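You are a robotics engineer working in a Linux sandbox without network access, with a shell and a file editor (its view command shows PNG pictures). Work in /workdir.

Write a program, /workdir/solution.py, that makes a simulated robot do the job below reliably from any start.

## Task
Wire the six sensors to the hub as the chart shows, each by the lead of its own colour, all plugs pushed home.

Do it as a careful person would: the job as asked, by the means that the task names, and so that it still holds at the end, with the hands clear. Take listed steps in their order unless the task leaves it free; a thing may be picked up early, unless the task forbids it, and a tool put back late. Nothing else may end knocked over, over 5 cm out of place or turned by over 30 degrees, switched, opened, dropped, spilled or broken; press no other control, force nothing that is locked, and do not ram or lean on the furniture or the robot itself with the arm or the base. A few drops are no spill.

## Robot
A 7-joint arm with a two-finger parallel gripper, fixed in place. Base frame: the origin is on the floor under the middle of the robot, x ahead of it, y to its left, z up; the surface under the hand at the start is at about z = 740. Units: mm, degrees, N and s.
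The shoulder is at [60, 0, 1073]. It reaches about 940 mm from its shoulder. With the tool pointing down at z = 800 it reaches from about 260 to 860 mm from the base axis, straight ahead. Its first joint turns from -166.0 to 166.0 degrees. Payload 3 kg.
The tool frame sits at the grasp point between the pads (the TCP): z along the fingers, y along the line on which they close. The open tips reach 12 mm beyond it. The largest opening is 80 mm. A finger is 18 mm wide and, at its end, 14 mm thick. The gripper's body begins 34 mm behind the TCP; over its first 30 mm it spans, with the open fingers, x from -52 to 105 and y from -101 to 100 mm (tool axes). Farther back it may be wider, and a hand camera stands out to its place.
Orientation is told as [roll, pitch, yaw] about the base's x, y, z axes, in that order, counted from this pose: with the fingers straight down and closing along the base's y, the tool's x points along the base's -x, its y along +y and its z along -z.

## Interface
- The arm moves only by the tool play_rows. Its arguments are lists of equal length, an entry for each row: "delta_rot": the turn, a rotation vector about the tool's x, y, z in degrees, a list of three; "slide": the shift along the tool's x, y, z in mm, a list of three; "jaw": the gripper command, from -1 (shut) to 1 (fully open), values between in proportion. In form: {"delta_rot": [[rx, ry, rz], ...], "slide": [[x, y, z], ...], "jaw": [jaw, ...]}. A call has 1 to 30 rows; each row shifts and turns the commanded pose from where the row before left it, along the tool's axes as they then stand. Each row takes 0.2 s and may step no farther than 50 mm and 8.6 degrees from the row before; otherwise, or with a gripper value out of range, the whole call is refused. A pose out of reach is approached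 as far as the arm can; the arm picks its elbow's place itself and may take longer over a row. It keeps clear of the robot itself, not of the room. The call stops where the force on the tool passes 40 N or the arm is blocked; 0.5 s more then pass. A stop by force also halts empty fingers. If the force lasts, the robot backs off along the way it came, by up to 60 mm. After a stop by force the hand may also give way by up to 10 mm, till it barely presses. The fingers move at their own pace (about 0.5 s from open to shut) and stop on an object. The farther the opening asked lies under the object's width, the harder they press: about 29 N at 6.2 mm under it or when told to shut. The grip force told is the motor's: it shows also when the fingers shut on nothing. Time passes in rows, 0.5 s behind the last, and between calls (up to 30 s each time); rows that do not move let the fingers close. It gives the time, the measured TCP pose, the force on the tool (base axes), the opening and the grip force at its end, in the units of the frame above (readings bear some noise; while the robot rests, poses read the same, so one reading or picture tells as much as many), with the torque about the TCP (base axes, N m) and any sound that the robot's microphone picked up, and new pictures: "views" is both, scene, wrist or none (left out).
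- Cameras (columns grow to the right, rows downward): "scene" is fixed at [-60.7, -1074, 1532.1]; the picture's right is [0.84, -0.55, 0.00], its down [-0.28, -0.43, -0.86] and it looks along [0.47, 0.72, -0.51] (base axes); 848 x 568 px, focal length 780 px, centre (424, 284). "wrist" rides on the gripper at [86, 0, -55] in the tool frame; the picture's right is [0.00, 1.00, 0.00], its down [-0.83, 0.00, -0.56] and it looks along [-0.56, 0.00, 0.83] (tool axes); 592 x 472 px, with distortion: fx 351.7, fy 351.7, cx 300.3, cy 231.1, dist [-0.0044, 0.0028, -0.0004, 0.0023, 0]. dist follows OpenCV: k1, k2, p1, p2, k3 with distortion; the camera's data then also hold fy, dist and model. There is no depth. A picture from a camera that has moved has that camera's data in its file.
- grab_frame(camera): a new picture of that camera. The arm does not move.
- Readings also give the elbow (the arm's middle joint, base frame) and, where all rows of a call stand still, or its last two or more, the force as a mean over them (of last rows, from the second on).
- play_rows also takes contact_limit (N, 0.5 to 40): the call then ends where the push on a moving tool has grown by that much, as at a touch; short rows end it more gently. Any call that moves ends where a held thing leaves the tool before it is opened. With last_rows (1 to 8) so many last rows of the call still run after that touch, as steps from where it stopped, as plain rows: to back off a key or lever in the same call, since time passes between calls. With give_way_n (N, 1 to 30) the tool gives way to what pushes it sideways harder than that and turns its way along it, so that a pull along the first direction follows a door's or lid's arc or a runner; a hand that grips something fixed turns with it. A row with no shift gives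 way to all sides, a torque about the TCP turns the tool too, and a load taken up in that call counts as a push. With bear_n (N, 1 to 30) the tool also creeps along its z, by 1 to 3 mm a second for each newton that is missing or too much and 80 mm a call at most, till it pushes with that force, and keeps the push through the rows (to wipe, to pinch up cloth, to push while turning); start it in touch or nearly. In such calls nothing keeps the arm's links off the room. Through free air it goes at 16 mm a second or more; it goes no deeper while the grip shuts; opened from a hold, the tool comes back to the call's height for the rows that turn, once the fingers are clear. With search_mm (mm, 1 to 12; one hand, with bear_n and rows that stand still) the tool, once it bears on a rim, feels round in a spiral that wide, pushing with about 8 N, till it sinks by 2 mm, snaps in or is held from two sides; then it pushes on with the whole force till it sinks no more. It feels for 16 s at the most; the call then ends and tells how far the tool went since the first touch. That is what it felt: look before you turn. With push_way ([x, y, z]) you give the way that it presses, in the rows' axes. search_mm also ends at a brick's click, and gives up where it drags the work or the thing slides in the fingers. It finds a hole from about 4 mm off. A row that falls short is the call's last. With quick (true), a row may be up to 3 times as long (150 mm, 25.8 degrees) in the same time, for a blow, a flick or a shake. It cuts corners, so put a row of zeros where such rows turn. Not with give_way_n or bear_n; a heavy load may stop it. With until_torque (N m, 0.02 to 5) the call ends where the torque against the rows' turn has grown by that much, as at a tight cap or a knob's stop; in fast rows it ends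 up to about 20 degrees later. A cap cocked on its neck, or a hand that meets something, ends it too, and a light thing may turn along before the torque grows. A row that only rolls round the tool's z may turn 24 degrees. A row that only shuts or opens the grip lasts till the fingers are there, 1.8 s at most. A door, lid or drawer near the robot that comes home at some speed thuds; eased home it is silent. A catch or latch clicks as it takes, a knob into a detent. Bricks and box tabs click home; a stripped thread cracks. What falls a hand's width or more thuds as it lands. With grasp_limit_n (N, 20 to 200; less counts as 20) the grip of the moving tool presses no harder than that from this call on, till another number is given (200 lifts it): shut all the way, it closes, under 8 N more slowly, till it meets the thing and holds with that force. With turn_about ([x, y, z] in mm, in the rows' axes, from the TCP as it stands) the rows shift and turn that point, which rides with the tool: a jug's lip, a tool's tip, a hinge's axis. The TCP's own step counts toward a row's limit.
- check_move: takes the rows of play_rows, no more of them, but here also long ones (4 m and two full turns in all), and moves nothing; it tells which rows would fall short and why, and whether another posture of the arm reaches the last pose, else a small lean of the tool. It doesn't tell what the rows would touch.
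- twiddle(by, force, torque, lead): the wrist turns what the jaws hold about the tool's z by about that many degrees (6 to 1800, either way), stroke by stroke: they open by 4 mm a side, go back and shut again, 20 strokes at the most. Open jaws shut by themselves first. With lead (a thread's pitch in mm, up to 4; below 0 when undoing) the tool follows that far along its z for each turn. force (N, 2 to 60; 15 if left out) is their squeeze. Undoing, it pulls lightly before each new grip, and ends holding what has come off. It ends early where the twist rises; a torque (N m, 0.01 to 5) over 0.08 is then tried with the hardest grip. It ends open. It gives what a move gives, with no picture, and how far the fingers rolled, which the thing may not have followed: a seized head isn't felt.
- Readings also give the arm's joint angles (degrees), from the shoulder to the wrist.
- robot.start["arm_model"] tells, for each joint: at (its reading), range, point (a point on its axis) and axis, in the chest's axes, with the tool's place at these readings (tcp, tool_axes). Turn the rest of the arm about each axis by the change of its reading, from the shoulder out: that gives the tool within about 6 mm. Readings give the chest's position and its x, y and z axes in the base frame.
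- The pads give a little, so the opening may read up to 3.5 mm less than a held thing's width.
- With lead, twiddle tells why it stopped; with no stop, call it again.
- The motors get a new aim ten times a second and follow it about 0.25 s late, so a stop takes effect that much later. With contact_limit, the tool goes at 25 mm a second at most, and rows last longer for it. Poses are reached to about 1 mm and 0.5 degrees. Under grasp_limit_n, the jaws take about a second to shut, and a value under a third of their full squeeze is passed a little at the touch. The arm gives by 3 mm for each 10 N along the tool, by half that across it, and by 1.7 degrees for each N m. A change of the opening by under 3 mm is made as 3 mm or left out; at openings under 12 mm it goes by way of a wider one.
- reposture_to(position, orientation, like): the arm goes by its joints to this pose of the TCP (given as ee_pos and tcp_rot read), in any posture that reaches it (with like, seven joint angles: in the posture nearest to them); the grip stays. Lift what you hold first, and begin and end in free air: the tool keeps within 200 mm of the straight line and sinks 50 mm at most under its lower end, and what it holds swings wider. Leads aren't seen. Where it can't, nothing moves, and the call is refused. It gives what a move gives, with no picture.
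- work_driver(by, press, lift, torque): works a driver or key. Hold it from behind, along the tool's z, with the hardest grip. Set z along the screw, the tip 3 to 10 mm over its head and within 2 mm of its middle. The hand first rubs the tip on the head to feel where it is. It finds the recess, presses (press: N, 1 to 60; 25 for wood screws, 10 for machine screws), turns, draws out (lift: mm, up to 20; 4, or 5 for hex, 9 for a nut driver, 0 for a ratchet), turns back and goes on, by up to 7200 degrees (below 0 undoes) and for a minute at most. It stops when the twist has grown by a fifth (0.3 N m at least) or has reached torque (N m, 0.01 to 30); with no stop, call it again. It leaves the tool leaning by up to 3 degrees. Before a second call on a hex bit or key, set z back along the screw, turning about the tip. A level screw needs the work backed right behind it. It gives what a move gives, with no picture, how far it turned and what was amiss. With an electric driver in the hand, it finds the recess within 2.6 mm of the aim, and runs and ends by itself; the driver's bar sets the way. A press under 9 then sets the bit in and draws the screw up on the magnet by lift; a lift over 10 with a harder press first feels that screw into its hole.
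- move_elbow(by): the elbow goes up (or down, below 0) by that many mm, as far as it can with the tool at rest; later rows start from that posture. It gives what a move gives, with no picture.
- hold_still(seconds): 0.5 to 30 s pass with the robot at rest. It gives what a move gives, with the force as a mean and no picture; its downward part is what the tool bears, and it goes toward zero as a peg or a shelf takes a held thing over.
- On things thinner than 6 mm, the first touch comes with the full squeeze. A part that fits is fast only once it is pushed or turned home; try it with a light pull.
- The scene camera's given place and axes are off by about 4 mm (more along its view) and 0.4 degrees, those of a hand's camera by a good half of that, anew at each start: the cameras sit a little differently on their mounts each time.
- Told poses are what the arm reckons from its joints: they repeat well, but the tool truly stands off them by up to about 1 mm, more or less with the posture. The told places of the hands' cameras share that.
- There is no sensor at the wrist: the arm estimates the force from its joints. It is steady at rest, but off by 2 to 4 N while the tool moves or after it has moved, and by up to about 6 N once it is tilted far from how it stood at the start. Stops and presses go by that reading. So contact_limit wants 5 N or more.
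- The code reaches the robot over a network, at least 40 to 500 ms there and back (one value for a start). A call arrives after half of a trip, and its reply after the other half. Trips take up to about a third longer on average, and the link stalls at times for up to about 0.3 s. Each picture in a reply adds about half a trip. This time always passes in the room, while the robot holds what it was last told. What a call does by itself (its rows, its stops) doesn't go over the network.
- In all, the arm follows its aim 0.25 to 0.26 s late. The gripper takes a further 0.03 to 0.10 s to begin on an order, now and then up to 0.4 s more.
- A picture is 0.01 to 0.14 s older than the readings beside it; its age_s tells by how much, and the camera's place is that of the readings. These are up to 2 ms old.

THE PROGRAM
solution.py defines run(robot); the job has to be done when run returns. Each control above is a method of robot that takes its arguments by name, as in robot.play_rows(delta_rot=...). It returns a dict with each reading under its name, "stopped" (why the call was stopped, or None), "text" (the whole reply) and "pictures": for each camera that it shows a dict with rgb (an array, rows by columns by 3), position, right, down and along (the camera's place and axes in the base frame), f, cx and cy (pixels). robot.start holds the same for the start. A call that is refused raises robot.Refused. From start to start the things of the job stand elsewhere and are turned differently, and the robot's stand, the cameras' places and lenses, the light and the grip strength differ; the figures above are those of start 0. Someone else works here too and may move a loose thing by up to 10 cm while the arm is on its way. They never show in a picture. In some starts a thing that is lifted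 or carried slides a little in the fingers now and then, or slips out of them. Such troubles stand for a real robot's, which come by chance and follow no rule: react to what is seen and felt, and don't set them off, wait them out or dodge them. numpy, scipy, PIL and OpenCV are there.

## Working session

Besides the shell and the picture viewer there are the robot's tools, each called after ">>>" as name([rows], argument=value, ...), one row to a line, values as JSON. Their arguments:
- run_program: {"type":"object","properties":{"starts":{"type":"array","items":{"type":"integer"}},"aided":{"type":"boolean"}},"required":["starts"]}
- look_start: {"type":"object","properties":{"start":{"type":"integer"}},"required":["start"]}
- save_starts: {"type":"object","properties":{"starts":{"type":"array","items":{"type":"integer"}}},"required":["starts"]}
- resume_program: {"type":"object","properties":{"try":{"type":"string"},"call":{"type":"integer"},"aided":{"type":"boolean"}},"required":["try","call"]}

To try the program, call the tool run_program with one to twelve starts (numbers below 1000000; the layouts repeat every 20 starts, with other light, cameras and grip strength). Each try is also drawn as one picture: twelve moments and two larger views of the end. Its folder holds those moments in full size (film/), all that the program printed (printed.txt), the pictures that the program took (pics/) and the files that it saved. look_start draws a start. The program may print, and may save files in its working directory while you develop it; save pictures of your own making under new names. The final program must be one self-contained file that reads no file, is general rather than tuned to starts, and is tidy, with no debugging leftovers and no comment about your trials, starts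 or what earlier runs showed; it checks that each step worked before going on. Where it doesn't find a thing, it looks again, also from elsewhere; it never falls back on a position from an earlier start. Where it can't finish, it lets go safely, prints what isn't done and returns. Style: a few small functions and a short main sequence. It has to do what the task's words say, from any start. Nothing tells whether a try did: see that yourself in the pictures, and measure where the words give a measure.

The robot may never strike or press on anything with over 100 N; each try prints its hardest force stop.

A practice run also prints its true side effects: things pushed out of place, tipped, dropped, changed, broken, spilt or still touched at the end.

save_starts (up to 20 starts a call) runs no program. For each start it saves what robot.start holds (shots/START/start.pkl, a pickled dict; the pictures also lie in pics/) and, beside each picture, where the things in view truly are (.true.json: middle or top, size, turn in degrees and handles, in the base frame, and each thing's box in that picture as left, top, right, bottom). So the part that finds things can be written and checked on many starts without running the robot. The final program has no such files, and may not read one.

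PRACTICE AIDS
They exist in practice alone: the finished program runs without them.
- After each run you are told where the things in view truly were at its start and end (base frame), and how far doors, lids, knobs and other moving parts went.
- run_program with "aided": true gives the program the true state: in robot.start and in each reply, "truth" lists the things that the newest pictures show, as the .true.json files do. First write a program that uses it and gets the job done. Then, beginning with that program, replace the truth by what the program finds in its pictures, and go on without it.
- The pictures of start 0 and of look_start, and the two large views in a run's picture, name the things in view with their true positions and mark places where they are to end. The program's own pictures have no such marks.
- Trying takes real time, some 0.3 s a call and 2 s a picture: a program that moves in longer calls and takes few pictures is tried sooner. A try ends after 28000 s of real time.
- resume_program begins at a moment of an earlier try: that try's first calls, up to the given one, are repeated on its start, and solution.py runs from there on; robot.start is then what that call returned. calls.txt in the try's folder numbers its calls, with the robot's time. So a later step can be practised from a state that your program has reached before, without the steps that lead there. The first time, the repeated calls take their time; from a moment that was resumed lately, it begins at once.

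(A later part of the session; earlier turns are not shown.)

```bash
cd /workdir && cat src/c_chart.py src/d_plugs.py
```

```text
def number_boxes(grey):
    """The outlines of the chart's six dark boxes, which stand evenly in a column; or None."""
    dark = np.uint8(cv2.GaussianBlur(grey, (0, 0), 0.8) < 0.55 * cv2.dilate(cv2.blur(grey, (5, 5)), disc(41)))
    _, gaps, stats, _ = cv2.connectedComponentsWithStats(1 - cv2.morphologyEx(dark, cv2.MORPH_CLOSE, np.ones((1, 13))))
    solid = np.uint8((gaps == 0) | (stats[gaps, cv2.CC_STAT_AREA] < 400))
    outlines, _ = cv2.findContours(cv2.morphologyEx(solid, cv2.MORPH_OPEN, np.ones((11, 5))),
                                   cv2.RETR_LIST, cv2.CHAIN_APPROX_NONE)
    boxes = []
    for outline in outlines:
        middle, sides, _ = cv2.minAreaRect(outline)
        area = cv2.contourArea(outline)
        if 250 < area < 4000 and area > 0.65 * np.prod(sides) and 1.3 < max(sides) / min(sides) < 2.6:
            boxes.append((middle[1], middle[0], cv2.convexHull(outline)))
    for column in combinations(sorted(boxes, key=lambda box: box[:2])[:16], 6):
        steps = np.diff([box[:2] for box in column], axis=0)
        if np.abs(np.diff(steps, axis=0)).max() < 0.15 * steps[:, 0].min():
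            return [box[2] for box in column]
    return None


def glyph(ink):
    """A figure brought to a standard place, size and strength."""
    moments = cv2.moments(ink)
    mass = moments["m00"] + 1e-9
    size = np.sqrt(moments["mu02"] / mass) / 7
    to_ink = [[size, 0, moments["m10"] / mass - 12 * size], [0, size, moments["m01"] / mass - 16 * size]]
    shape = cv2.warpAffine(ink, np.array(to_ink), (25, 33), flags=cv2.INTER_LINEAR | cv2.WARP_INVERSE_MAP)
    shape = cv2.GaussianBlur(shape, (0, 0), 1).ravel() - shape.mean()
    return shape / (np.linalg.norm(shape) + 1e-9)


def drawn_digit(port):
    ink = np.zeros((70, 50), np.float32)
    cv2.polylines(ink, [np.int32(np.reshape(DIGIT_STROKES[port], (-1, 2)) * 2.5 + 10)], False, 1, 9)
    return glyph(cv2.GaussianBlur(ink, (0, 0), 2))


def chart_in(view):
    """The hub port for each colour, if the whole chart can be read in this picture; or None."""
    grey = view.rgb.max(2)
    boxes = number_boxes(grey)
    if boxes is None:
        return None
    shapes = [cv2.moments(box) for box in boxes]
    middles = np.array([(shape["m10"] / shape["m00"], shape["m01"] / shape["m00"]) for shape in shapes])
    figures, colours = [], []
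    for shape, middle, down in zip(shapes, middles, -np.gradient(middles, axis=0)):
        slope = (shape["mu11"] - shape["mu02"] * down[0] / down[1]) / shape["mu20"]
        right = -np.array([1, slope]) * np.sqrt(12 * shape["mu20"] / shape["m00"]) / BOX_WIDTH
        rows, columns = np.mgrid[-30:31, -30:31] / 100
        patch = sample(np.float32(grey), middle + rows[..., None] * down + columns[..., None] * right)
        figures.append(glyph(np.maximum(patch - (0.65 * patch.min() + 0.35 * patch.max()), 0)))
        line = middle + rows[..., None] * down + (columns[..., None] - 1.2) * right
        shares = {colour: sample(view.masks[colour], line).mean() for colour in HUES}
        colours.append(max(shares, key=shares.get) if max(shares.values()) > 0.03 else "white")
    likeness = np.array(figures) @ np.array([drawn_digit(port) for port in PORT_Y]).T
    rows, ports = linear_sum_assignment(likeness, maximize=True)
    if len(set(colours)) < 6 or likeness[rows, ports].min() < 0.7:
        return None
    return {colour: int(port) + 1 for colour, port in zip(colours, ports)}


def read_chart(hand):
    for y, back, height in ((-70, 130, 320), (0, 170, 380), (-150, 110, 300), (40, 120, 320), (-220, 150, 360)):
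        if chart := chart_in(hand.look_at((0, y), back, height, lean=26)):
            return chart
    raise Setback("the chart could not be read")


# ---------------------------------------------------------------- plugs and cables

class Plug(NamedTuple):
    colour: str
    middle: np.ndarray
    heading: float
    pitch: float = 0.0
    quality: float = 0.0

    @property
    def axis(self):
        return direction(self.heading, self.pitch)

    @property
    def frame(self):
        return turn("ZY", [self.heading, -self.pitch])

    @property
    def hull(self):
        ring = 8.3 * direction(90, np.arange(0, 360, 30)) @ self.frame.T
        return (self.at([BARREL_REAR - 1, PLUG_SEAT])[:, None] + ring).reshape(-1, 3)

    def at(self, lengths):
        return self.middle + np.multiply.outer(lengths, self.axis)

    def distance(self, points, first=PLUG_TAIL, last=PLUG_SEAT):
        """From the points to a stretch of the plug's axis."""
        return np.linalg.norm(points - self.at(np.clip((points - self.middle) @ self.axis, first, last)), axis=-1)

    def carried(self, start, end):
        """Where the plug gets to as the hand takes it from one pose to another."""
        rotation = axes_of(end) @ axes_of(start).T
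        x, y, z = rotation @ self.axis
        return self._replace(middle=end[:3] + rotation @ (self.middle - start[:3]),
                             heading=np.degrees(np.arctan2(y, x)), pitch=np.degrees(np.arcsin(z)))

    def squared(self, pose):
        """The plug as fingers that shut on it at this pose leave it: midway between them and along their pads."""
        point, across = self.at((pose[:3] - self.middle) @ self.axis), direction(pose[3] + 90)
        skew = wrap(2 * (self.heading - pose[3])) / 2
        return self.carried(np.r_[point, skew, 0, 0], np.r_[point + across * ((pose[:3] - point) @ across), 0, 0, 0])

    def nudged(self, by):
        """The plug moved by (ahead, left, up, heading, pitch)."""
        return self._replace(middle=self.middle + self.frame @ by[:3],
                             heading=self.heading + by[3], pitch=self.pitch + by[4])


def seated_plug(colour, y):
    return Plug(colour, np.array([-PLUG_SEAT, y, SOCKET_Z]), 0.0)


def outline(plug, eye):
    """Points on the edge of the coloured barrel as seen from the eye, and the edge's tangents."""
    axis, sight = plug.axis, eye - plug.at(BARREL_REAR)
    near = sight - axis * (sight @ axis)
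    rim = np.arccos(min(1, PLUG_RADIUS / np.linalg.norm(near)))
    near /= np.linalg.norm(near)
    side = np.cross(axis, near)
    shoulder = np.linspace(rim + 0.2, 2.4, 5)
    angles = np.r_[[rim] * 8, np.radians(np.linspace(6, 66, 6)), shoulder if sight @ axis < 0 else np.pi - shoulder]
    lengths = np.tile(np.r_[np.linspace(-14, 4, 8), [BARREL_FRONT] * 6, [BARREL_REAR] * 5], 2)
    angles = np.r_[angles, -angles][:, None]
    points = plug.at(lengths) + PLUG_RADIUS * (np.cos(angles) * near + np.sin(angles) * side)
    return points, np.where(np.abs(angles) == rim, axis, np.cos(angles) * side - np.sin(angles) * near)


def find_edges(view, image, plug, reach):
    """For each outline point: the nearby pixel where the colour ends, the normal there, and a weight."""
    points, tangents = outline(plug, view.eye)
    pixels = view.project(points)
    normals = (view.project(points + 0.1 * tangents) - pixels)[:, ::-1] * [1, -1]
    outward = np.sum(normals * (pixels - pixels.mean(0)), 1, keepdims=True)
    normals *= np.copysign(1, outward) / (np.linalg.norm(normals, axis=1, keepdims=True) + 1e-9)
    steps = np.linspace(-1, 1, 41)
    tried = pixels + np.multiply.outer(steps * (1 + reach * view.scale(plug.middle)), normals)
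    drop = sample(image, tried - 1.2 * normals) - sample(image, tried + 1.2 * normals)
    best = np.argmax(drop * (1 - 0.5 * steps[:, None] ** 2), 0), np.arange(len(pixels))
    level = np.median(sample(image, (pixels + pixels.mean(0)) / 2))
    return tried[best], normals, np.clip(drop[best] / (0.07 * level + 3) - 0.6, 0, 1)


def fit_plug(views, guess, slack, reaches=(3, 2, 1.2, 0.7)):
    """Fits the barrel's outline to the pictures. `slack` is how far off the guess may be, as in Plug.nudged."""
    images = [view.contrast(guess.colour, view.project(guess.at(np.arange(-13, 4)))) for view in views]
    change = np.zeros(5)

    def gaps(x):
        plug = guess.nudged(x)
        return np.concatenate([np.sum((view.project(outline(plug, view.eye)[0]) - pixels) * normals, 1)
                               for view, (pixels, normals, _) in zip(views, edges)])

    for reach in reaches:
        edges = [find_edges(view, image, guess.nudged(change), reach) for view, image in zip(views, images)]
        weights = np.concatenate([weight for _, _, weight in edges])
        change = least_squares(lambda x: np.r_[np.arcsinh(gaps(x)) * weights, 1.5 * x / slack], change, max_nfev=8).x
    return guess.nudged(change)._replace(quality=np.mean(weights * (np.abs(gaps(change)) < 1.3)))


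def barrel_ends(view, plug, shifts):
    """For a plug seen from behind, and each shift of it: how clearly its barrel's rear and front rims show."""
    body = np.log(8 + view.contrast(plug.colour, view.project(plug.at([BARREL_REAR]))))
    tint = view.smooth @ np.float32(CONTRAST.get(plug.colour, CONTRAST["blue"])) / (view.smooth.sum(2) + 30)
    body, tint = (2 * body, 30 * tint) if plug.colour == "white" else (body, np.log(np.clip(tint, 0.05, 0.25)))
    for image, length, angles in ((body, BARREL_REAR, np.r_[-55:10:8, 175:240:8]), (tint, BARREL_FRONT, np.r_[40:141:6])):
        centres = (plug.at(length) + shifts @ plug.frame.T)[:, None]
        inside, outside = (sample(image, view.project(centres + (PLUG_RADIUS + off) * direction(90, angles) @ plug.frame.T))
                           for off in (-0.5, 0.5))
        yield np.tanh(inside - outside).mean(1)


def votes(view, colour, middles, axes):
    """The probes' votes for plugs with these middles and axes; they sum to 1 for a plug in plain view."""
    middles, axes = middles[..., None, :], axes[..., None, :]
    sides = np.cross(axes, view.eye - middles)
    sides /= np.linalg.norm(sides, axis=-1, keepdims=True) + 1e-9
    points = middles + PROBES[:, :1] * axes + PROBES[:, 1:2] * sides + PROBES[:, 2:3] * np.cross(sides, axes)
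    return view.evidence(colour, points) * PROBES[:, 3] / np.abs(PROBES[:, 3]).sum()


def likeness(views, colour, middles, axes):
    """The views' mean vote. Bare bench where the plug should be counts double."""
    cast = np.array([votes(view, colour, middles, axes) for view in views])
    return (cast + np.minimum(cast, 0) * (PROBES[:, 3] > 0)).sum(-1).mean(0)


def gainsaid(view, plug):
    """Whether the picture shows that the plug is not there."""
    return np.minimum(votes(view, plug.colour, plug.middle, plug.axis), 0).sum() < -0.33


def plug_near(views, colour, core):
    """The likeliest plug whose barrel is about here; from a single view, one that lies flat."""
    solid = len(views) > 1
    ways = grid(np.arange(-180, 180, 6), np.arange(-60, 61, 10) if solid else [0])
    shifts = grid(*[np.arange(-4.5, 5, 1.5)] * 2, np.arange(-4.5, 5, 1.5) if solid else [0])
    axes = direction(*ways.T)
    for _ in range(3):
        buried = np.maximum(-core[2] - np.minimum(31 * axes[:, 2], -21 * axes[:, 2]), 0)
        way = np.argmax(likeness(views, colour, core + 5 * axes, axes) - np.abs(ways[:, 1]) / 600 - buried / 20)
        scores = likeness(views, colour, core + shifts + 5 * axes[way], axes[way])
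        core = core + shifts[np.argmax(scores - np.linalg.norm(shifts, axis=1) / 500)]
    plug = Plug(colour, core + 5 * axes[way], *ways[way])
    return fit_plug(views, plug, [4, 4, 4, 15, 15] if solid else [4, 4, 0.3, 15, 1]) if scores.max() > 0.3 else plug


def blank_out(views, plug):
    """Keeps a known plug from being found again, or its metal from being taken for white."""
    for view, colour in product(views, (plug.colour, "white")):
        view.blank(view.signs[colour], plug.hull)


def find_plugs(views, colour, points):
    """The plugs among these points of one colour."""
    around, plugs, doubtful = 4.5 * direction(np.arange(0, 360, 30)), [], []

    def rating(plug):
        return (2 * likeness(views, colour, plug.middle, plug.axis) + plug.quality) / 3

    def accept(plug):
        plugs.append(plug._replace(heading=wrap(plug.heading), quality=rating(plug)))
        blank_out(views, plug)

    for _ in range(8):
        bulk = np.mean([view.evidence(colour, points[:, None] + around).mean(1) for view in views], 0)
        points = points[np.argsort(-bulk)[:np.sum(bulk > 0.4)]]
        if not len(points):
            break
        apart = np.linalg.norm(points - points[0], axis=1)
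        plug, points = plug_near(views, colour, points[:40][apart[:40] < 12].mean(0)), points[apart > 8]
        (accept if rating(plug) > 0.8 else doubtful.append)(plug)
    for plug in sorted(doubtful, key=rating, reverse=True):
        if rating(plug) > 0.5:
            accept(plug)
    return plugs


def distinct(plugs):
    """The plugs, best seen first, without second sightings."""
    kept = []
    for plug in sorted(plugs, key=lambda plug: -plug.quality):
        if all(other.distance(plug.middle) > 10 for other in kept):
            kept.append(plug)
    return kept


def loose_plugs(views, colour):
    bench = grid(np.arange(-400, -5, 2), np.arange(-560, 561, 2), [PLUG_RADIUS])
    plugs = []
    for view in views:
        near = bench[np.abs(bench[:, 1] - 1.15 * view.eye[1]) < 215]
        plugs += find_plugs([view], colour, near[view.evidence(colour, near) > 0.5])
    return distinct(plugs)


def trace_cable(plug, points):
    """Follows the cable from the plug's tail through the points of its colour, 5 mm a step."""
    path, way, misses = [plug.at(PLUG_TAIL)], -plug.axis, 0
    while len(path) < 34 and misses < 5:
        ahead = path[-1] + 5 * way
        near = points[np.linalg.norm((points - ahead) * [1, 1, 0.6], axis=1) < 5]
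        misses = 0 if len(near) else misses + 1
        pull = near.mean(0) - ahead if len(near) else np.zeros(3)
        path.append(np.maximum(ahead + pull - way * (pull @ way), [-np.inf, -np.inf, CABLE_RADIUS]))
        way = way + (path[-1] - path[-2]) / 5
        way /= np.linalg.norm(way)
    return np.array(path[:len(path) - misses])


class Site(NamedTuple):
    """A plug, its cable's course, and points of the other cables and plugs around it."""
    plug: Plug
    cable: np.ndarray
    other_cables: np.ndarray
    other_plugs: np.ndarray


def site_in(views, guess, centre, seated):
    span = np.arange(-110, 111, 2.0)
    space = grid(centre[0] + span, centre[1] + span, np.arange(2.4, 56, 2.5))
    space = space[space[:, 0] < -4]
    for view in views:
        pixels = view.project(space)
        space = space[(sample(np.max(list(view.masks.values()), 0), pixels) > 0) | ~view.shows(pixels)]
    matter = {colour: space[sum(view.evidence(colour, space) for view in views) > 1.9] for colour in COLOURS}
    for plug in seated:
        blank_out(views, plug)
    plugs = [plug for colour in COLOURS for plug in find_plugs(views, colour, matter[colour])]
    plugs.sort(key=lambda plug: (plug.colour != guess.colour, guess.distance(plug.middle)))
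    if not plugs or plugs[0].colour != guess.colour or guess.distance(plugs[0].middle) > 55:
        raise Setback(f"the {guess.colour} plug is not where it was seen")
    plug, cable = plugs[0], trace_cable(plugs[0], matter[guess.colour])
    own, squash = matter[plug.colour], np.array([1, 1, 0.45])
    off_cable = cKDTree(cable * squash).query(own * squash)[0] > 6
    off_plug = cKDTree(plug.at(np.arange(-22, 22, 2)) * squash).query(own * squash)[0] > 11
    matter[plug.colour] = own[off_cable & off_plug]
    for shiny in plugs:
        matter["white"] = matter["white"][shiny.distance(matter["white"], BARREL_FRONT, 20) > 11]
    others = [other.at(np.arange(-14, 20, 4)) for other in plugs[1:] + seated]
    return Site(plug, cable, np.vstack(list(matter.values())), np.reshape(others, (-1, 3)))


def inspect(hand, guess, seated, variant):
    """Looks at a plug from three sides."""
    centre = np.minimum(guess.at(-30), [-60, np.inf, 0])
    swing = (0, 20, -20)[variant % 3]
    stands = ((110, 190, swing - 55, 0), (150, 135, swing, 16), (110, 190, swing + 55, 0))
    return site_in([hand.look_at(centre, *stand) for stand in stands], guess, centre, seated)
```

```bash
cd /workdir && cat src/e_plan.py src/f_act.py dev/tail_log.py
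```

```text
# ---------------------------------------------------------------- choosing a grip

class Grip(NamedTuple):
    """The fingers come down at `landing`, slide over to the pose and shut there."""
    cost: float
    pose: np.ndarray
    opening: float
    for_plugging: bool
    landing: np.ndarray = np.zeros(3)

    @property
    def way_in(self):
        above = withdrawn(self.pose, self.pose[2] + self.landing[2])
        landing = shifted(above, self.landing * [1, 1, 0])
        return [withdrawn(landing, max(CARRY_Z, landing[2] + 25)), landing, above]


def fingertip_drop(lean):
    """How far the fingers' lowest corner lies under the grasp point."""
    return 12 * np.cos(np.radians(lean)) + 9 * abs(np.sin(np.radians(lean)))


def grip_pose(point, heading, lean, depth=4.0):
    """The pose that has a point `depth` mm past the pads' middle, or as near to that as the bench allows."""
    pose = np.r_[point, heading, lean, 0]
    return withdrawn(pose, max(point[2] + depth * np.cos(np.radians(lean)), fingertip_drop(lean) + 1))


def possible_grips(site):
    """Grips on the barrel for plugging in, and dearer ones anywhere that serve to lay the plug elsewhere."""
    plug = site.plug
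    for length, skew, lean, opening, aside, depth in product(
            (-4, -7, -1), (0, 10, -10, 20, -20), (19, 24), (28, 22), (0, 3, -3), (4, 7.5)):
        if (opening > 25 or not aside) and (depth < 5 or plug.middle[2] > 9):
            point = plug.at(length) + aside * direction(plug.heading + 90)
            cost = abs(length + 4) / 4 + (skew / 10) ** 2 + (lean - 19) / 4 + (28 - opening + abs(aside) + depth - 4) / 8
            yield Grip(cost, grip_pose(point, plug.heading + skew, lean + plug.pitch, depth),
                       opening + 0.33 * abs(skew), True)
    holds = [(plug.at(length), plug.heading, 25, abs(length + 4) / 10) for length in (-4, -17, 9)]
    for index in range(3, len(site.cable) - 1, 2):
        x, y, _ = site.cable[index - 1] - site.cable[index + 1]
        holds.append((site.cable[index], np.degrees(np.arctan2(y, x)), 16, 1 + index / 4))
    for (point, heading, opening, cost), skew, flip, lean in product(holds, (0, 25, -25, 45, -45), (0, 180), (6, 20)):
        yield Grip(12 + cost + abs(skew) / 12 + flip / 90 + lean / 14,
                   grip_pose(point, wrap(heading + skew + flip), lean), opening + 0.4 * abs(skew), False)


def in_tool(pose, points):
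    x, y, z = ((points - pose[:3]) @ axes_of(pose)).T
    return x, np.abs(y), z


def at_fingers(pose, opening, points, radius):
    """Which of these round things lie under or between the fingers."""
    x, y, z = in_tool(pose, points)
    return (np.abs(x) < 9 + radius) & (z < 9 + radius) & (y < opening / 2 + 14 + radius + 0.4 * np.clip(-z - 5, 0, 30))


def under_fingers(pose, opening, points, radius):
    x, y, z = in_tool(pose, points)
    return (np.abs(x) < 11) & (z < 11 + radius) & (np.abs(y - opening / 2 - 7) < 7 + radius)


def under_hand(pose, points, radius):
    """Which of these round things the gripper's body or its camera would press on."""
    x, y, z = in_tool(pose, points)
    body = (np.abs(x) < 20 + radius) & (y < 102 + radius) & (z < radius - 34)
    return body | ((np.abs(x - 93) < 18 + radius) & (y < 14 + radius) & (z < radius - 47))


def hindrance(hand, site, grip):
    """What stands in the way of a grip, as a cost."""
    hover, landing, above = grip.way_in
    if abs(grip.pose[3]) > 125 or any(hits_rig(pose) or not hand.reaches(pose) for pose in (grip.pose, landing, hover)):
        return np.inf
    if (grip.pose[:3] + HAND_CORNERS @ axes_of(grip.pose).T)[HAND_CORNERS[:, 2] < 0, 2].min() < 10:
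        return np.inf
    sweep = [*np.linspace(landing, above, 3), grip.pose]
    if any(under_hand(pose, site.other_plugs, PLUG_RADIUS + 1).any() for pose in sweep):
        return np.inf
    on_plug = [at_fingers(pose, grip.opening, site.other_plugs, PLUG_RADIUS).any() for pose in sweep]
    met = [at_fingers(pose, grip.opening, site.other_cables, 1.3) for pose in sweep]
    caught = np.sum(met[0] | (met[3] & ~met[2]))
    own = (site.cable, 3), (site.plug.at(np.arange(-14, 20, 4)), PLUG_RADIUS)
    on_own = [any(under_fingers(pose, grip.opening, *part).any() for part in own) for pose in sweep]
    pushed = np.sum(np.any(met, 0)) + np.sum(under_hand(grip.pose, site.other_cables, 0)) / 3
    return (60 * (on_plug[0] or on_plug[3]) + 20 * any(on_plug) + 30 * on_own[0] + 8 * any(on_own)
            + 4 * np.sqrt(caught) + np.sqrt(pushed) / 6)


def best_grip(hand, site, tries):
    """The cheapest grip. Earlier tries vary the choice, so that neither a failure nor a mere shift repeats for ever."""
    landings = [(ahead, 0, 1.5) for ahead in (0, 8, -8, 16, -16, 26, -26, 38, -38)]
    landings += [(*(reach * direction(way))[:2], 18) for reach in (16, 32, 48) for way in range(0, 360, 45)]
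    chance = np.random.default_rng(tries.total())
    grips = [grip._replace(cost=grip.cost + chance.uniform(0, 1.5) * tries["failed"]
                           + 5 * tries["failed" if grip.for_plugging else "shifted"]) for grip in possible_grips(site)]
    best = Grip(np.inf, None, 0, False)
    for grip in sorted(grips, key=lambda grip: grip.cost):
        if grip.cost >= best.cost or hits_rig(grip.pose) or not hand.reaches(grip.pose):
            continue
        for landing in landings:
            cost = grip.cost + np.hypot(*landing[:2]) / 10
            if cost < best.cost:
                option = grip._replace(landing=turn("z", grip.pose[3]) @ landing)
                best = min(best, option._replace(cost=cost + hindrance(hand, site, option)), key=lambda grip: grip.cost)
    if best.pose is None:
        raise Setback(f"the {site.plug.colour} plug cannot be reached")
    return best


# ---------------------------------------------------------------- choosing the order

def cable_between(one, other):
    """About where a lead's cable runs over the bench between its two plugs."""
    t = np.linspace(0, 1, 60)[:, None]
    curves = [(1 - t) ** 3 * one.at(PLUG_TAIL) + 3 * (1 - t) ** 2 * t * one.at(PLUG_TAIL - bulge)
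              + 3 * (1 - t) * t ** 2 * other.at(PLUG_TAIL - bulge) + t ** 3 * other.at(PLUG_TAIL)
              for bulge in range(20, 300, 10)]
    return min(curves, key=lambda curve: abs(np.linalg.norm(np.diff(curve, axis=0), axis=1).sum() - CABLE_LENGTH))


def crowding(plug, points):
    """From 0 to 1: how near the points come, seen from above, to where the fingers take this plug."""
    ahead, aside, _ = np.abs((points - plug.at(-4)) @ turn("z", plug.heading)).T
    gap = np.hypot(np.maximum(ahead - 8, 0), np.maximum(aside - 16, 0)).min(initial=100)
    return np.exp(-(gap / 20) ** 2)


def next_job(hand, jobs, seated):
    """Of the (plug, socket) jobs, the one to begin with so that cables least often come to lie over loose plugs."""
    homes = [seated_plug(plug.colour, y) for plug, y in jobs]
    picks = [grip_pose(plug.at(-4), plug.heading, 19) for plug, _ in jobs]
    pushes = [aim(hand, plug, pick, y) for (plug, y), pick in zip(jobs, picks)]
    leads = {colour: frozenset(i for i, (plug, _) in enumerate(jobs) if plug.colour == colour) for colour in COLOURS}

    @lru_cache(None)
    def bother(job, colour, done):
        plug = jobs[job][0]
        ends = [homes[i] if i in done else jobs[i][0] for i in leads[colour] - {job}]
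        ends += [end for end in seated if end.colour == colour]
        plugged = np.reshape([homes[i].at(np.arange(-14, 20, 8)) for i in done], (-1, 3))
        cost = 4 * under_hand(picks[job], plugged, 12).any() + 30 * under_hand(pushes[job], plugged, 10).any()
        if colour == plug.colour:
            return cost + sum(max(0, np.linalg.norm(end.middle - homes[job].middle) - 230) / 50 for end in ends)
        return cost + (3 * crowding(plug, cable_between(*ends)) if len(ends) == 2 else 0)

    @lru_cache(None)
    def cheapest(done):
        return min(((sum(bother(job, colour, done & leads[colour]) for colour in COLOURS)
                     + cheapest(done | {job})[0], job) for job in range(len(jobs)) if job not in done), default=(0, None))

    return jobs[cheapest(frozenset())[1]]


def free_spot(hand, plug, scene):
    """The plug as it should lie to be easily taken: near by, facing the rig, clear of other leads."""
    others = np.vstack([points for colour, points in scene.items() if colour != plug.colour])
    others = others[np.abs(others[:, 1] - plug.middle[1]) < 220]
    options = [Plug(plug.colour, np.array([x, plug.middle[1] + y, PLUG_RADIUS]), 0.0)
               for x, y in grid(np.arange(-200, -69, 10), np.arange(-150, 151, 10))]
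    options = [spot for spot in options if hand.reaches(grip_pose(spot.at(25), 0, 12))] or options
    return min(options, key=lambda spot: 150 * crowding(spot, others) + np.linalg.norm(spot.middle - plug.middle))


# ---------------------------------------------------------------- handling

def take(hand, plug, grip):
    """Takes hold, lifts, and tells where the plug should then be."""
    hover, landing, above = grip.way_in
    view = hand.look(withdrawn(hover, hover[2] + 25), hover, opening=grip.opening)
    if gainsaid(view, plug):
        raise Setback(f"the {plug.colour} plug has moved")
    goals = [withdrawn(landing, landing[2] + 4), landing, above, withdrawn(grip.pose, grip.pose[2] + 1.5), grip.pose]
    hand.move(*goals, step=[5, 2.2, 4, 3, 0.6], contact_limit=9, may_stop=True)
    if np.linalg.norm((hand.measured() - grip.pose)[:3]) > 4.5:
        raise Setback(f"the fingers met something beside the {plug.colour} plug")
    hand.set_opening(0.0)
    if not (12 < hand.width < 16 if grip.for_plugging else hand.width > 1.5):
        hand.set_opening(grip.opening)
        raise Setback(f"the {plug.colour} plug was not caught squarely")
    start = hand.measured()
    hand.move(above, landing, hover, step=[5, 8, 15])
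    return plug.squared(start).carried(start, hand.measured())


def lay_down(hand, plug, scene):
    """Lays the held plug at a free spot, drawing it back a little so that it lies straight."""
    spot, now = free_spot(hand, plug, scene), hand.measured()
    heading = np.clip(now[3] - wrap(plug.heading), -110, 110)
    position = spot.middle + turn("z", heading - now[3]) @ (now[:3] - plug.middle)
    pose = np.r_[position[:2], fingertip_drop(now[4]) + 5, heading, min(now[4], 24), 0]
    while hits_rig(shifted(pose, [20, 0, 0])):
        pose[0] -= 5
    ahead, pose = hand.within_reach(shifted(pose, [15, 0, 2])), hand.within_reach(pose)
    hand.move(withdrawn(hand.pose, max(CARRY_Z, now[2])), withdrawn(ahead, CARRY_Z), step=20)
    hand.move(ahead, pose, step=5, contact_limit=8, may_stop=True)
    let_go(hand)


def let_go(hand):
    hand.set_opening(max(hand.opening, RELEASE_OPENING))
    hand.move(withdrawn(hand.pose, max(CARRY_Z + 25, hand.pose[2])), step=15, may_stop=True)


def aim(hand, plug, pose, y):
    """The pose that seats a plug held at `pose`, rolled about the plug as far as the arm's reach demands."""
    x, aside, z = plug.axis @ axes_of(pose)
    level = axes_of([0, 0, 0, -np.degrees(np.arcsin(aside)), np.degrees(np.arctan2(z, -x)), 0])
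    seat = (plug.at(PLUG_SEAT) - pose[:3]) @ axes_of(pose)
    outward = np.sign(hand.from_shoulder(np.array([0, y, 0]))[1])
    for roll in range(0, 33, 2):
        axes = turn("x", outward * roll) @ level
        home = pose_of([0, y, SOCKET_Z] - axes @ seat, axes)
        if hand.reaches(shifted(home, [7, 0, 0])):
            break
    return home


def plug_in_fingers(hand, view, expected):
    """Where the held plug sits now, by the two ends of its barrel; it may have slid or swung between the pads."""
    if not 12 < hand.width < 16:
        raise Setback(f"the {expected.colour} plug has slipped")
    lefts, ups = np.arange(-2.4, 2.5, 0.3), np.arange(-12, 16, 0.2)
    rear, front = (scores.reshape(len(lefts), -1) for scores in barrel_ends(view, expected, grid([0], lefts, ups)))
    left, rear_up, front_up = np.meshgrid(lefts, ups, ups, indexing="ij")
    pitch = np.degrees((front_up - rear_up) / (BARREL_FRONT - BARREL_REAR))
    scores = rear[:, :, None] + front[:, None, :] - np.abs(rear_up + front_up) / 60 - np.abs(pitch) / 150
    best = np.unravel_index(scores.argmax(), scores.shape)
    if scores[best] < 0.6:
        return expected
    up = np.interp(0, [BARREL_REAR, BARREL_FRONT], [rear_up[best], front_up[best]])
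    return expected.nudged(np.array([0, left[best], up, 0, pitch[best]]))._replace(quality=scores[best] / 2)


def press(hand, home, force):
    """Pushes the held plug past the pose at which it should be home, till it clicks or bears this force."""
    hand.sounds, x = "", home[0] + 2 + force / 3.5
    for _ in range(3):
        start = np.r_[max(hand.pose[0], home[0] - 14), home[1:]]
        pushed = hand.move(start, np.r_[min(x, FINGERS_NEAREST), home[1:]], step=1.8, rest=1, contact_limit=36, may_stop=True)
        if not pushed or hand.clicked or -hand.force[0] > force - 3:
            break
        x += 1 + (force + hand.force[0]) / 3.5
    hand.move(np.r_[hand.measured()[0] - 0.3, hand.pose[1:]], step=4, may_stop=True)


def plug_in(hand, plug, y):
    """Carries the held plug to its socket and pushes it in till it clicks."""
    held_at = hand.measured()
    ready = shifted(aim(hand, plug, held_at, y), [-30, 0, 0])
    hand.move(withdrawn(hand.pose, CARRY_Z + 5), shifted(ready, [-10, 0, CARRY_Z + 5 - ready[2]]), step=25)
    for aside, up, force in ((0, 0, 19), (0, 0, 24), (0, -2, 20), (1.5, 1.5, 20), (-1.5, 1.5, 20)):
        view = hand.look(ready, step=12)
        plug = plug_in_fingers(hand, view, plug.carried(held_at, hand.measured()))
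        held_at = hand.measured()
        home = shifted(aim(hand, plug, held_at, y), [0, aside, up])
        if not 9 < home[4] < 36 or home[0] > -17 or abs(home[2] - SOCKET_Z) > 12:
            raise Setback(f"the {plug.colour} plug sits askew in the fingers")
        hand.settle_at(shifted(home, [-16, 0, 0]), step=6)
        press(hand, home, force)
        if hand.clicked:
            return
        ready = shifted(home, [-30, 0, 0])
        hand.move(shifted(home, [-16, 0, 0]), step=3, may_stop=True)
    raise Setback(f"the {plug.colour} plug did not click home")


def recover(hand, colour, scene):
    """After a setback: lays down whatever is still held and lifts the hand clear."""
    if hand.opening == 0 and hand.width > 1.5:
        now = hand.measured()
        try:
            return lay_down(hand, Plug(colour, now[:3] + 8 * direction(now[3]), now[3]), scene)
        except Setback as setback:
            print(f"While laying down the {colour} plug: {setback}.")
    let_go(hand)


# ---------------------------------------------------------------- the job

def survey(hand, wiring, seated, variant):
    """Looks the bench over. Strikes empty sockets from `seated`; gives the jobs and where each lead lies."""
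    back, height, aside = ((290, 330, 0), (230, 300, 70), (370, 340, -70))[variant % 3]
    stands = np.array([-280, 0, 280]) * (1 if hand.pose[1] < 0 else -1) + aside
    views = [hand.look_at((0, y), back, height) for y in stands]
    jobs, scene = [], {}
    for y in list(seated):
        if find_socket(min(views, key=lambda view: abs(view.eye[1] - y)), y, 3) is not None:
            del seated[y]
        else:
            blank_out(views, seated[y])
    for colour in COLOURS:
        points = np.vstack([view.place(np.argwhere(view.masks[colour])[::7, ::-1], 5) for view in views])
        scene[colour] = points[points[:, 0] < -10]
        sockets = [y for y in wiring if wiring[y] == colour and y not in seated]
        plugs = loose_plugs(views, colour)[:len(sockets)] if sockets else []
        rows, columns = linear_sum_assignment(np.subtract.outer([plug.at(-150)[1] for plug in plugs], sockets) ** 2)
        jobs += [(plugs[row], sockets[column]) for row, column in zip(rows, columns)]
    return jobs, scene


def do_job(hand, guess, y, seated, scene, tries):
    site = inspect(hand, guess, list(seated.values()), tries["failed"])
    grip = best_grip(hand, site, tries)
    plug = take(hand, site.plug, grip)
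    if grip.for_plugging:
        plug_in(hand, plug, y)
        seated[y] = seated_plug(plug.colour, y)
        let_go(hand)
    else:
        lay_down(hand, plug, scene)
        tries["shifted"] += 1


def push_home(hand, plug, y):
    """Takes a plug that stands out of its socket and pushes it in again."""
    pose = grip_pose(plug.at(-4), 0, 19)
    home = aim(hand, plug, pose, y)
    pose = shifted(home, [plug.middle[0] + PLUG_SEAT, 0, 0])
    hand.move(withdrawn(pose, CARRY_Z + 40), withdrawn(pose, CARRY_Z), opening=RELEASE_OPENING + 2)
    if hand.move(pose, step=4, contact_limit=9, may_stop=True):
        hand.set_opening(0.0)
        press(hand, home, 19)
    let_go(hand)


def check_seats(hand, seated):
    """Looks closely at every socket and tells whether all plugs were found home.

    Plugs that stand out are pushed in; those that have come out are struck from `seated`."""
    places, all_home = sorted(seated, reverse=bool(hand.pose[1] > 0)), True
    for pair in zip(places[::2], places[1::2]):
        view = hand.look_at((0, np.mean(pair)), 90, 175)
        for y in pair:
            fits = [fit_plug([view], seated[y].nudged(np.array([-out, 0, 0, 0, 0])), [8, 1.5, 0.3, 3, 1]) for out in (0, 7)]
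            plug = max(fits, key=lambda fit: fit.quality)
            proud = -PLUG_SEAT - plug.middle[0]
            print("seat", y, plug.colour, round(proud, 1), round(plug.quality, 2))  # DEBUG
            if plug.quality < 0.4 or proud > 10 or find_socket(view, y, 3) is not None:
                del seated[y]
            elif proud > 1:
                push_home(hand, seated[y].nudged(np.array([-proud, 0, 0, 0, 0])), y)
            all_home &= y in seated and proud <= 1
    return all_home


def wire_up(hand, wiring, seated):
    tries, blanks = {y: Counter() for y in wiring}, 0
    for _ in range(32):
        for _ in range(3):
            if len(seated) == len(wiring) and check_seats(hand, seated):
                return
        if len(seated) == len(wiring) or blanks > 3:
            return
        jobs, scene = survey(hand, wiring, seated, blanks)
        if not jobs:
            blanks += 1
            continue
        least = min(tries[y].total() // 4 for _, y in jobs)
        plug, y = next_job(hand, [job for job in jobs if tries[job[1]].total() // 4 == least], list(seated.values()))
        try:
            do_job(hand, plug, y, seated, scene, tries[y])
        except Setback as setback:
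            print(f"Trying again: {setback}.")
            tries[y]["failed"] += 1
            recover(hand, plug.colour, scene)


def run(robot):
    hand, wiring, seated = Hand(robot), {}, {}
    try:
        find_rig(hand)
        for colour, port in read_chart(hand).items():
            wiring[SENSOR_Y[colour]] = wiring[PORT_Y[port]] = colour
        wire_up(hand, wiring, seated)
    except (Setback, robot.Refused) as setback:
        print(f"Giving up: {setback}.")
    let_go(hand)
    hand.move(hand.within_reach(withdrawn(hand.pose, 250)), may_stop=True)
    print(f"{len(seated)} of 12 plugs are home.")


# ======== development logging
import pickle, time, traceback, functools
np.set_printoptions(precision=1, suppress=True, linewidth=200)
_LOG = open("log.txt", "w"); _S = dict(n=0, hand=None, v=0, truth=None)
def _log(*a):
    print(f"[{_S['n']} t{_S['hand'].reply['t']:.0f}]" if _S['hand'] else '', *a, file=_LOG, flush=True)
def _pl(p):
    return f"{p.colour}{p.middle} h{p.heading:.1f} p{p.pitch:.1f} q{p.quality:.2f}"
def _true(p):
    h = _S['hand']; T = _S['truth'] or []
    c = [((np.array(t['centre']) - h.origin) @ h.frame, t) for t in T if t['name'] == p.colour + ' plug']
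    if not c: return ''
    m, t = min(c, key=lambda x: np.linalg.norm(x[0] - p.middle))
    return f" TRUE d{m - p.middle} h{(t.get('yaw', 0) - np.degrees(np.arctan2(h.frame[1, 0], h.frame[0, 0]))) % 180 - 90:.0f} t{t.get('tilt')}"
def _wrap(name, after=None, before=None, owner=None):
    f = getattr(owner, name) if owner else globals().get(name)
    if f is None: return
    def g(*a, **k):
        if before: before(*a, **k)
        t = time.process_time(); r = f(*a, **k)
        _S['dt'] = time.process_time() - t
        if after: after(r, *a, **k)
        return r
    setattr(owner, name, g) if owner else globals().__setitem__(name, g)
def _played(r, h, path, options):
    _S['n'] += 1; _S['hand'] = h; R = h.reply
    if _S['n'] == 1: _log(R.keys(), time.strftime('%X'))
    if R.get('truth'): _S['truth'] = R['truth']
    if R['stopped'] or R.get('heard') or np.linalg.norm(R['contact_force']) > 7 or 'contact_limit' in options or np.abs(h.measured() - path[-1]).max() > 3.5:
        _log('    play goal', path[-1], 'off', h.measured() - path[-1], 'F', np.array(R['contact_force']) @ h.frame, 'w', h.width, (R['stopped'] or '')[11:75].replace('the force on the tool','F'), R.get('heard') or '', 'elb', round(R['elbow'][2]))
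def _viewed(r, v, *a, **k):
    v.id = _S['v']; _S['v'] += 1
    d = dict(v.__dict__); d['rgb'] = cv2.imencode('.png', v.rgb)[1]; d['call'] = _S['n']; d['truth'] = _S['truth']
    if _S['hand']: d['pose'] = _S['hand'].measured(); d['origin'] = _S['hand'].origin; d['frame'] = _S['hand'].frame
    pickle.dump(d, _VF); _VF.flush()
_VF = open('views.pkl', 'wb')
_wrap('_play', _played, owner=Hand)
_wrap('__init__', _viewed, owner=View)
_wrap('find_rig', lambda r, h: _log('rig', h.origin, np.degrees(np.arctan2(h.frame[1, 0], h.frame[0, 0])).round(2), 'mount', h.mount))
_wrap('chart_in', lambda r, v: _log('chart v', v.id, r))
_wrap('survey', lambda r, *a: _log(f"SURVEY v{_S['v']-1} dt{_S['dt']:.1f}", ' '.join(f"{p.colour[0]}{y}({p.middle[0]:.0f},{p.middle[1]:.0f},{p.heading:.0f})" for p, y in r[0])))
_wrap('next_job', lambda r, *a: _log(f"JOB dt{_S['dt']:.1f}", _pl(r[0]), '->', r[1]))
_wrap('site_in', lambda r, vs, *a: _log(f"  site v{vs[0].id} dt{_S['dt']:.1f}", _pl(r.plug), _true(r.plug), len(r.cable), len(r.other_cables), len(r.other_plugs)))
_wrap('best_grip', lambda r, *a: _log(f"  grip dt{_S['dt']:.1f} cost{r.cost:.1f}", r.pose, round(r.opening), r.for_plugging, r.landing))
_wrap('take', lambda r, h, *a: _log(f"  took v{_S['v']-1} w", h.width))
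_wrap('plug_in_fingers', lambda r, h, v, e: _log(f"  held v{v.id} dt{_S['dt']:.1f}", _pl(r), 'exp d', e.middle - r.middle, f"h{e.heading:.1f} p{e.pitch:.1f}", _true(r), 'w', h.width))
_wrap('plug_in', lambda r, h, p, y: _log('  HOME', p.colour, y))
_wrap('lay_down', lambda r, h, p, *a: _log('  LAID', p.colour, h.pose))
_print = print
def print(*a, **k):
    if 'file' not in k: _log('>>', *a)
    if 'file' in k or not str(a[0]).startswith('seat'): _print(*a, **k)
_run = run
def run(robot):
    try: _run(robot)
    except Exception: _log(traceback.format_exc()); raise
```

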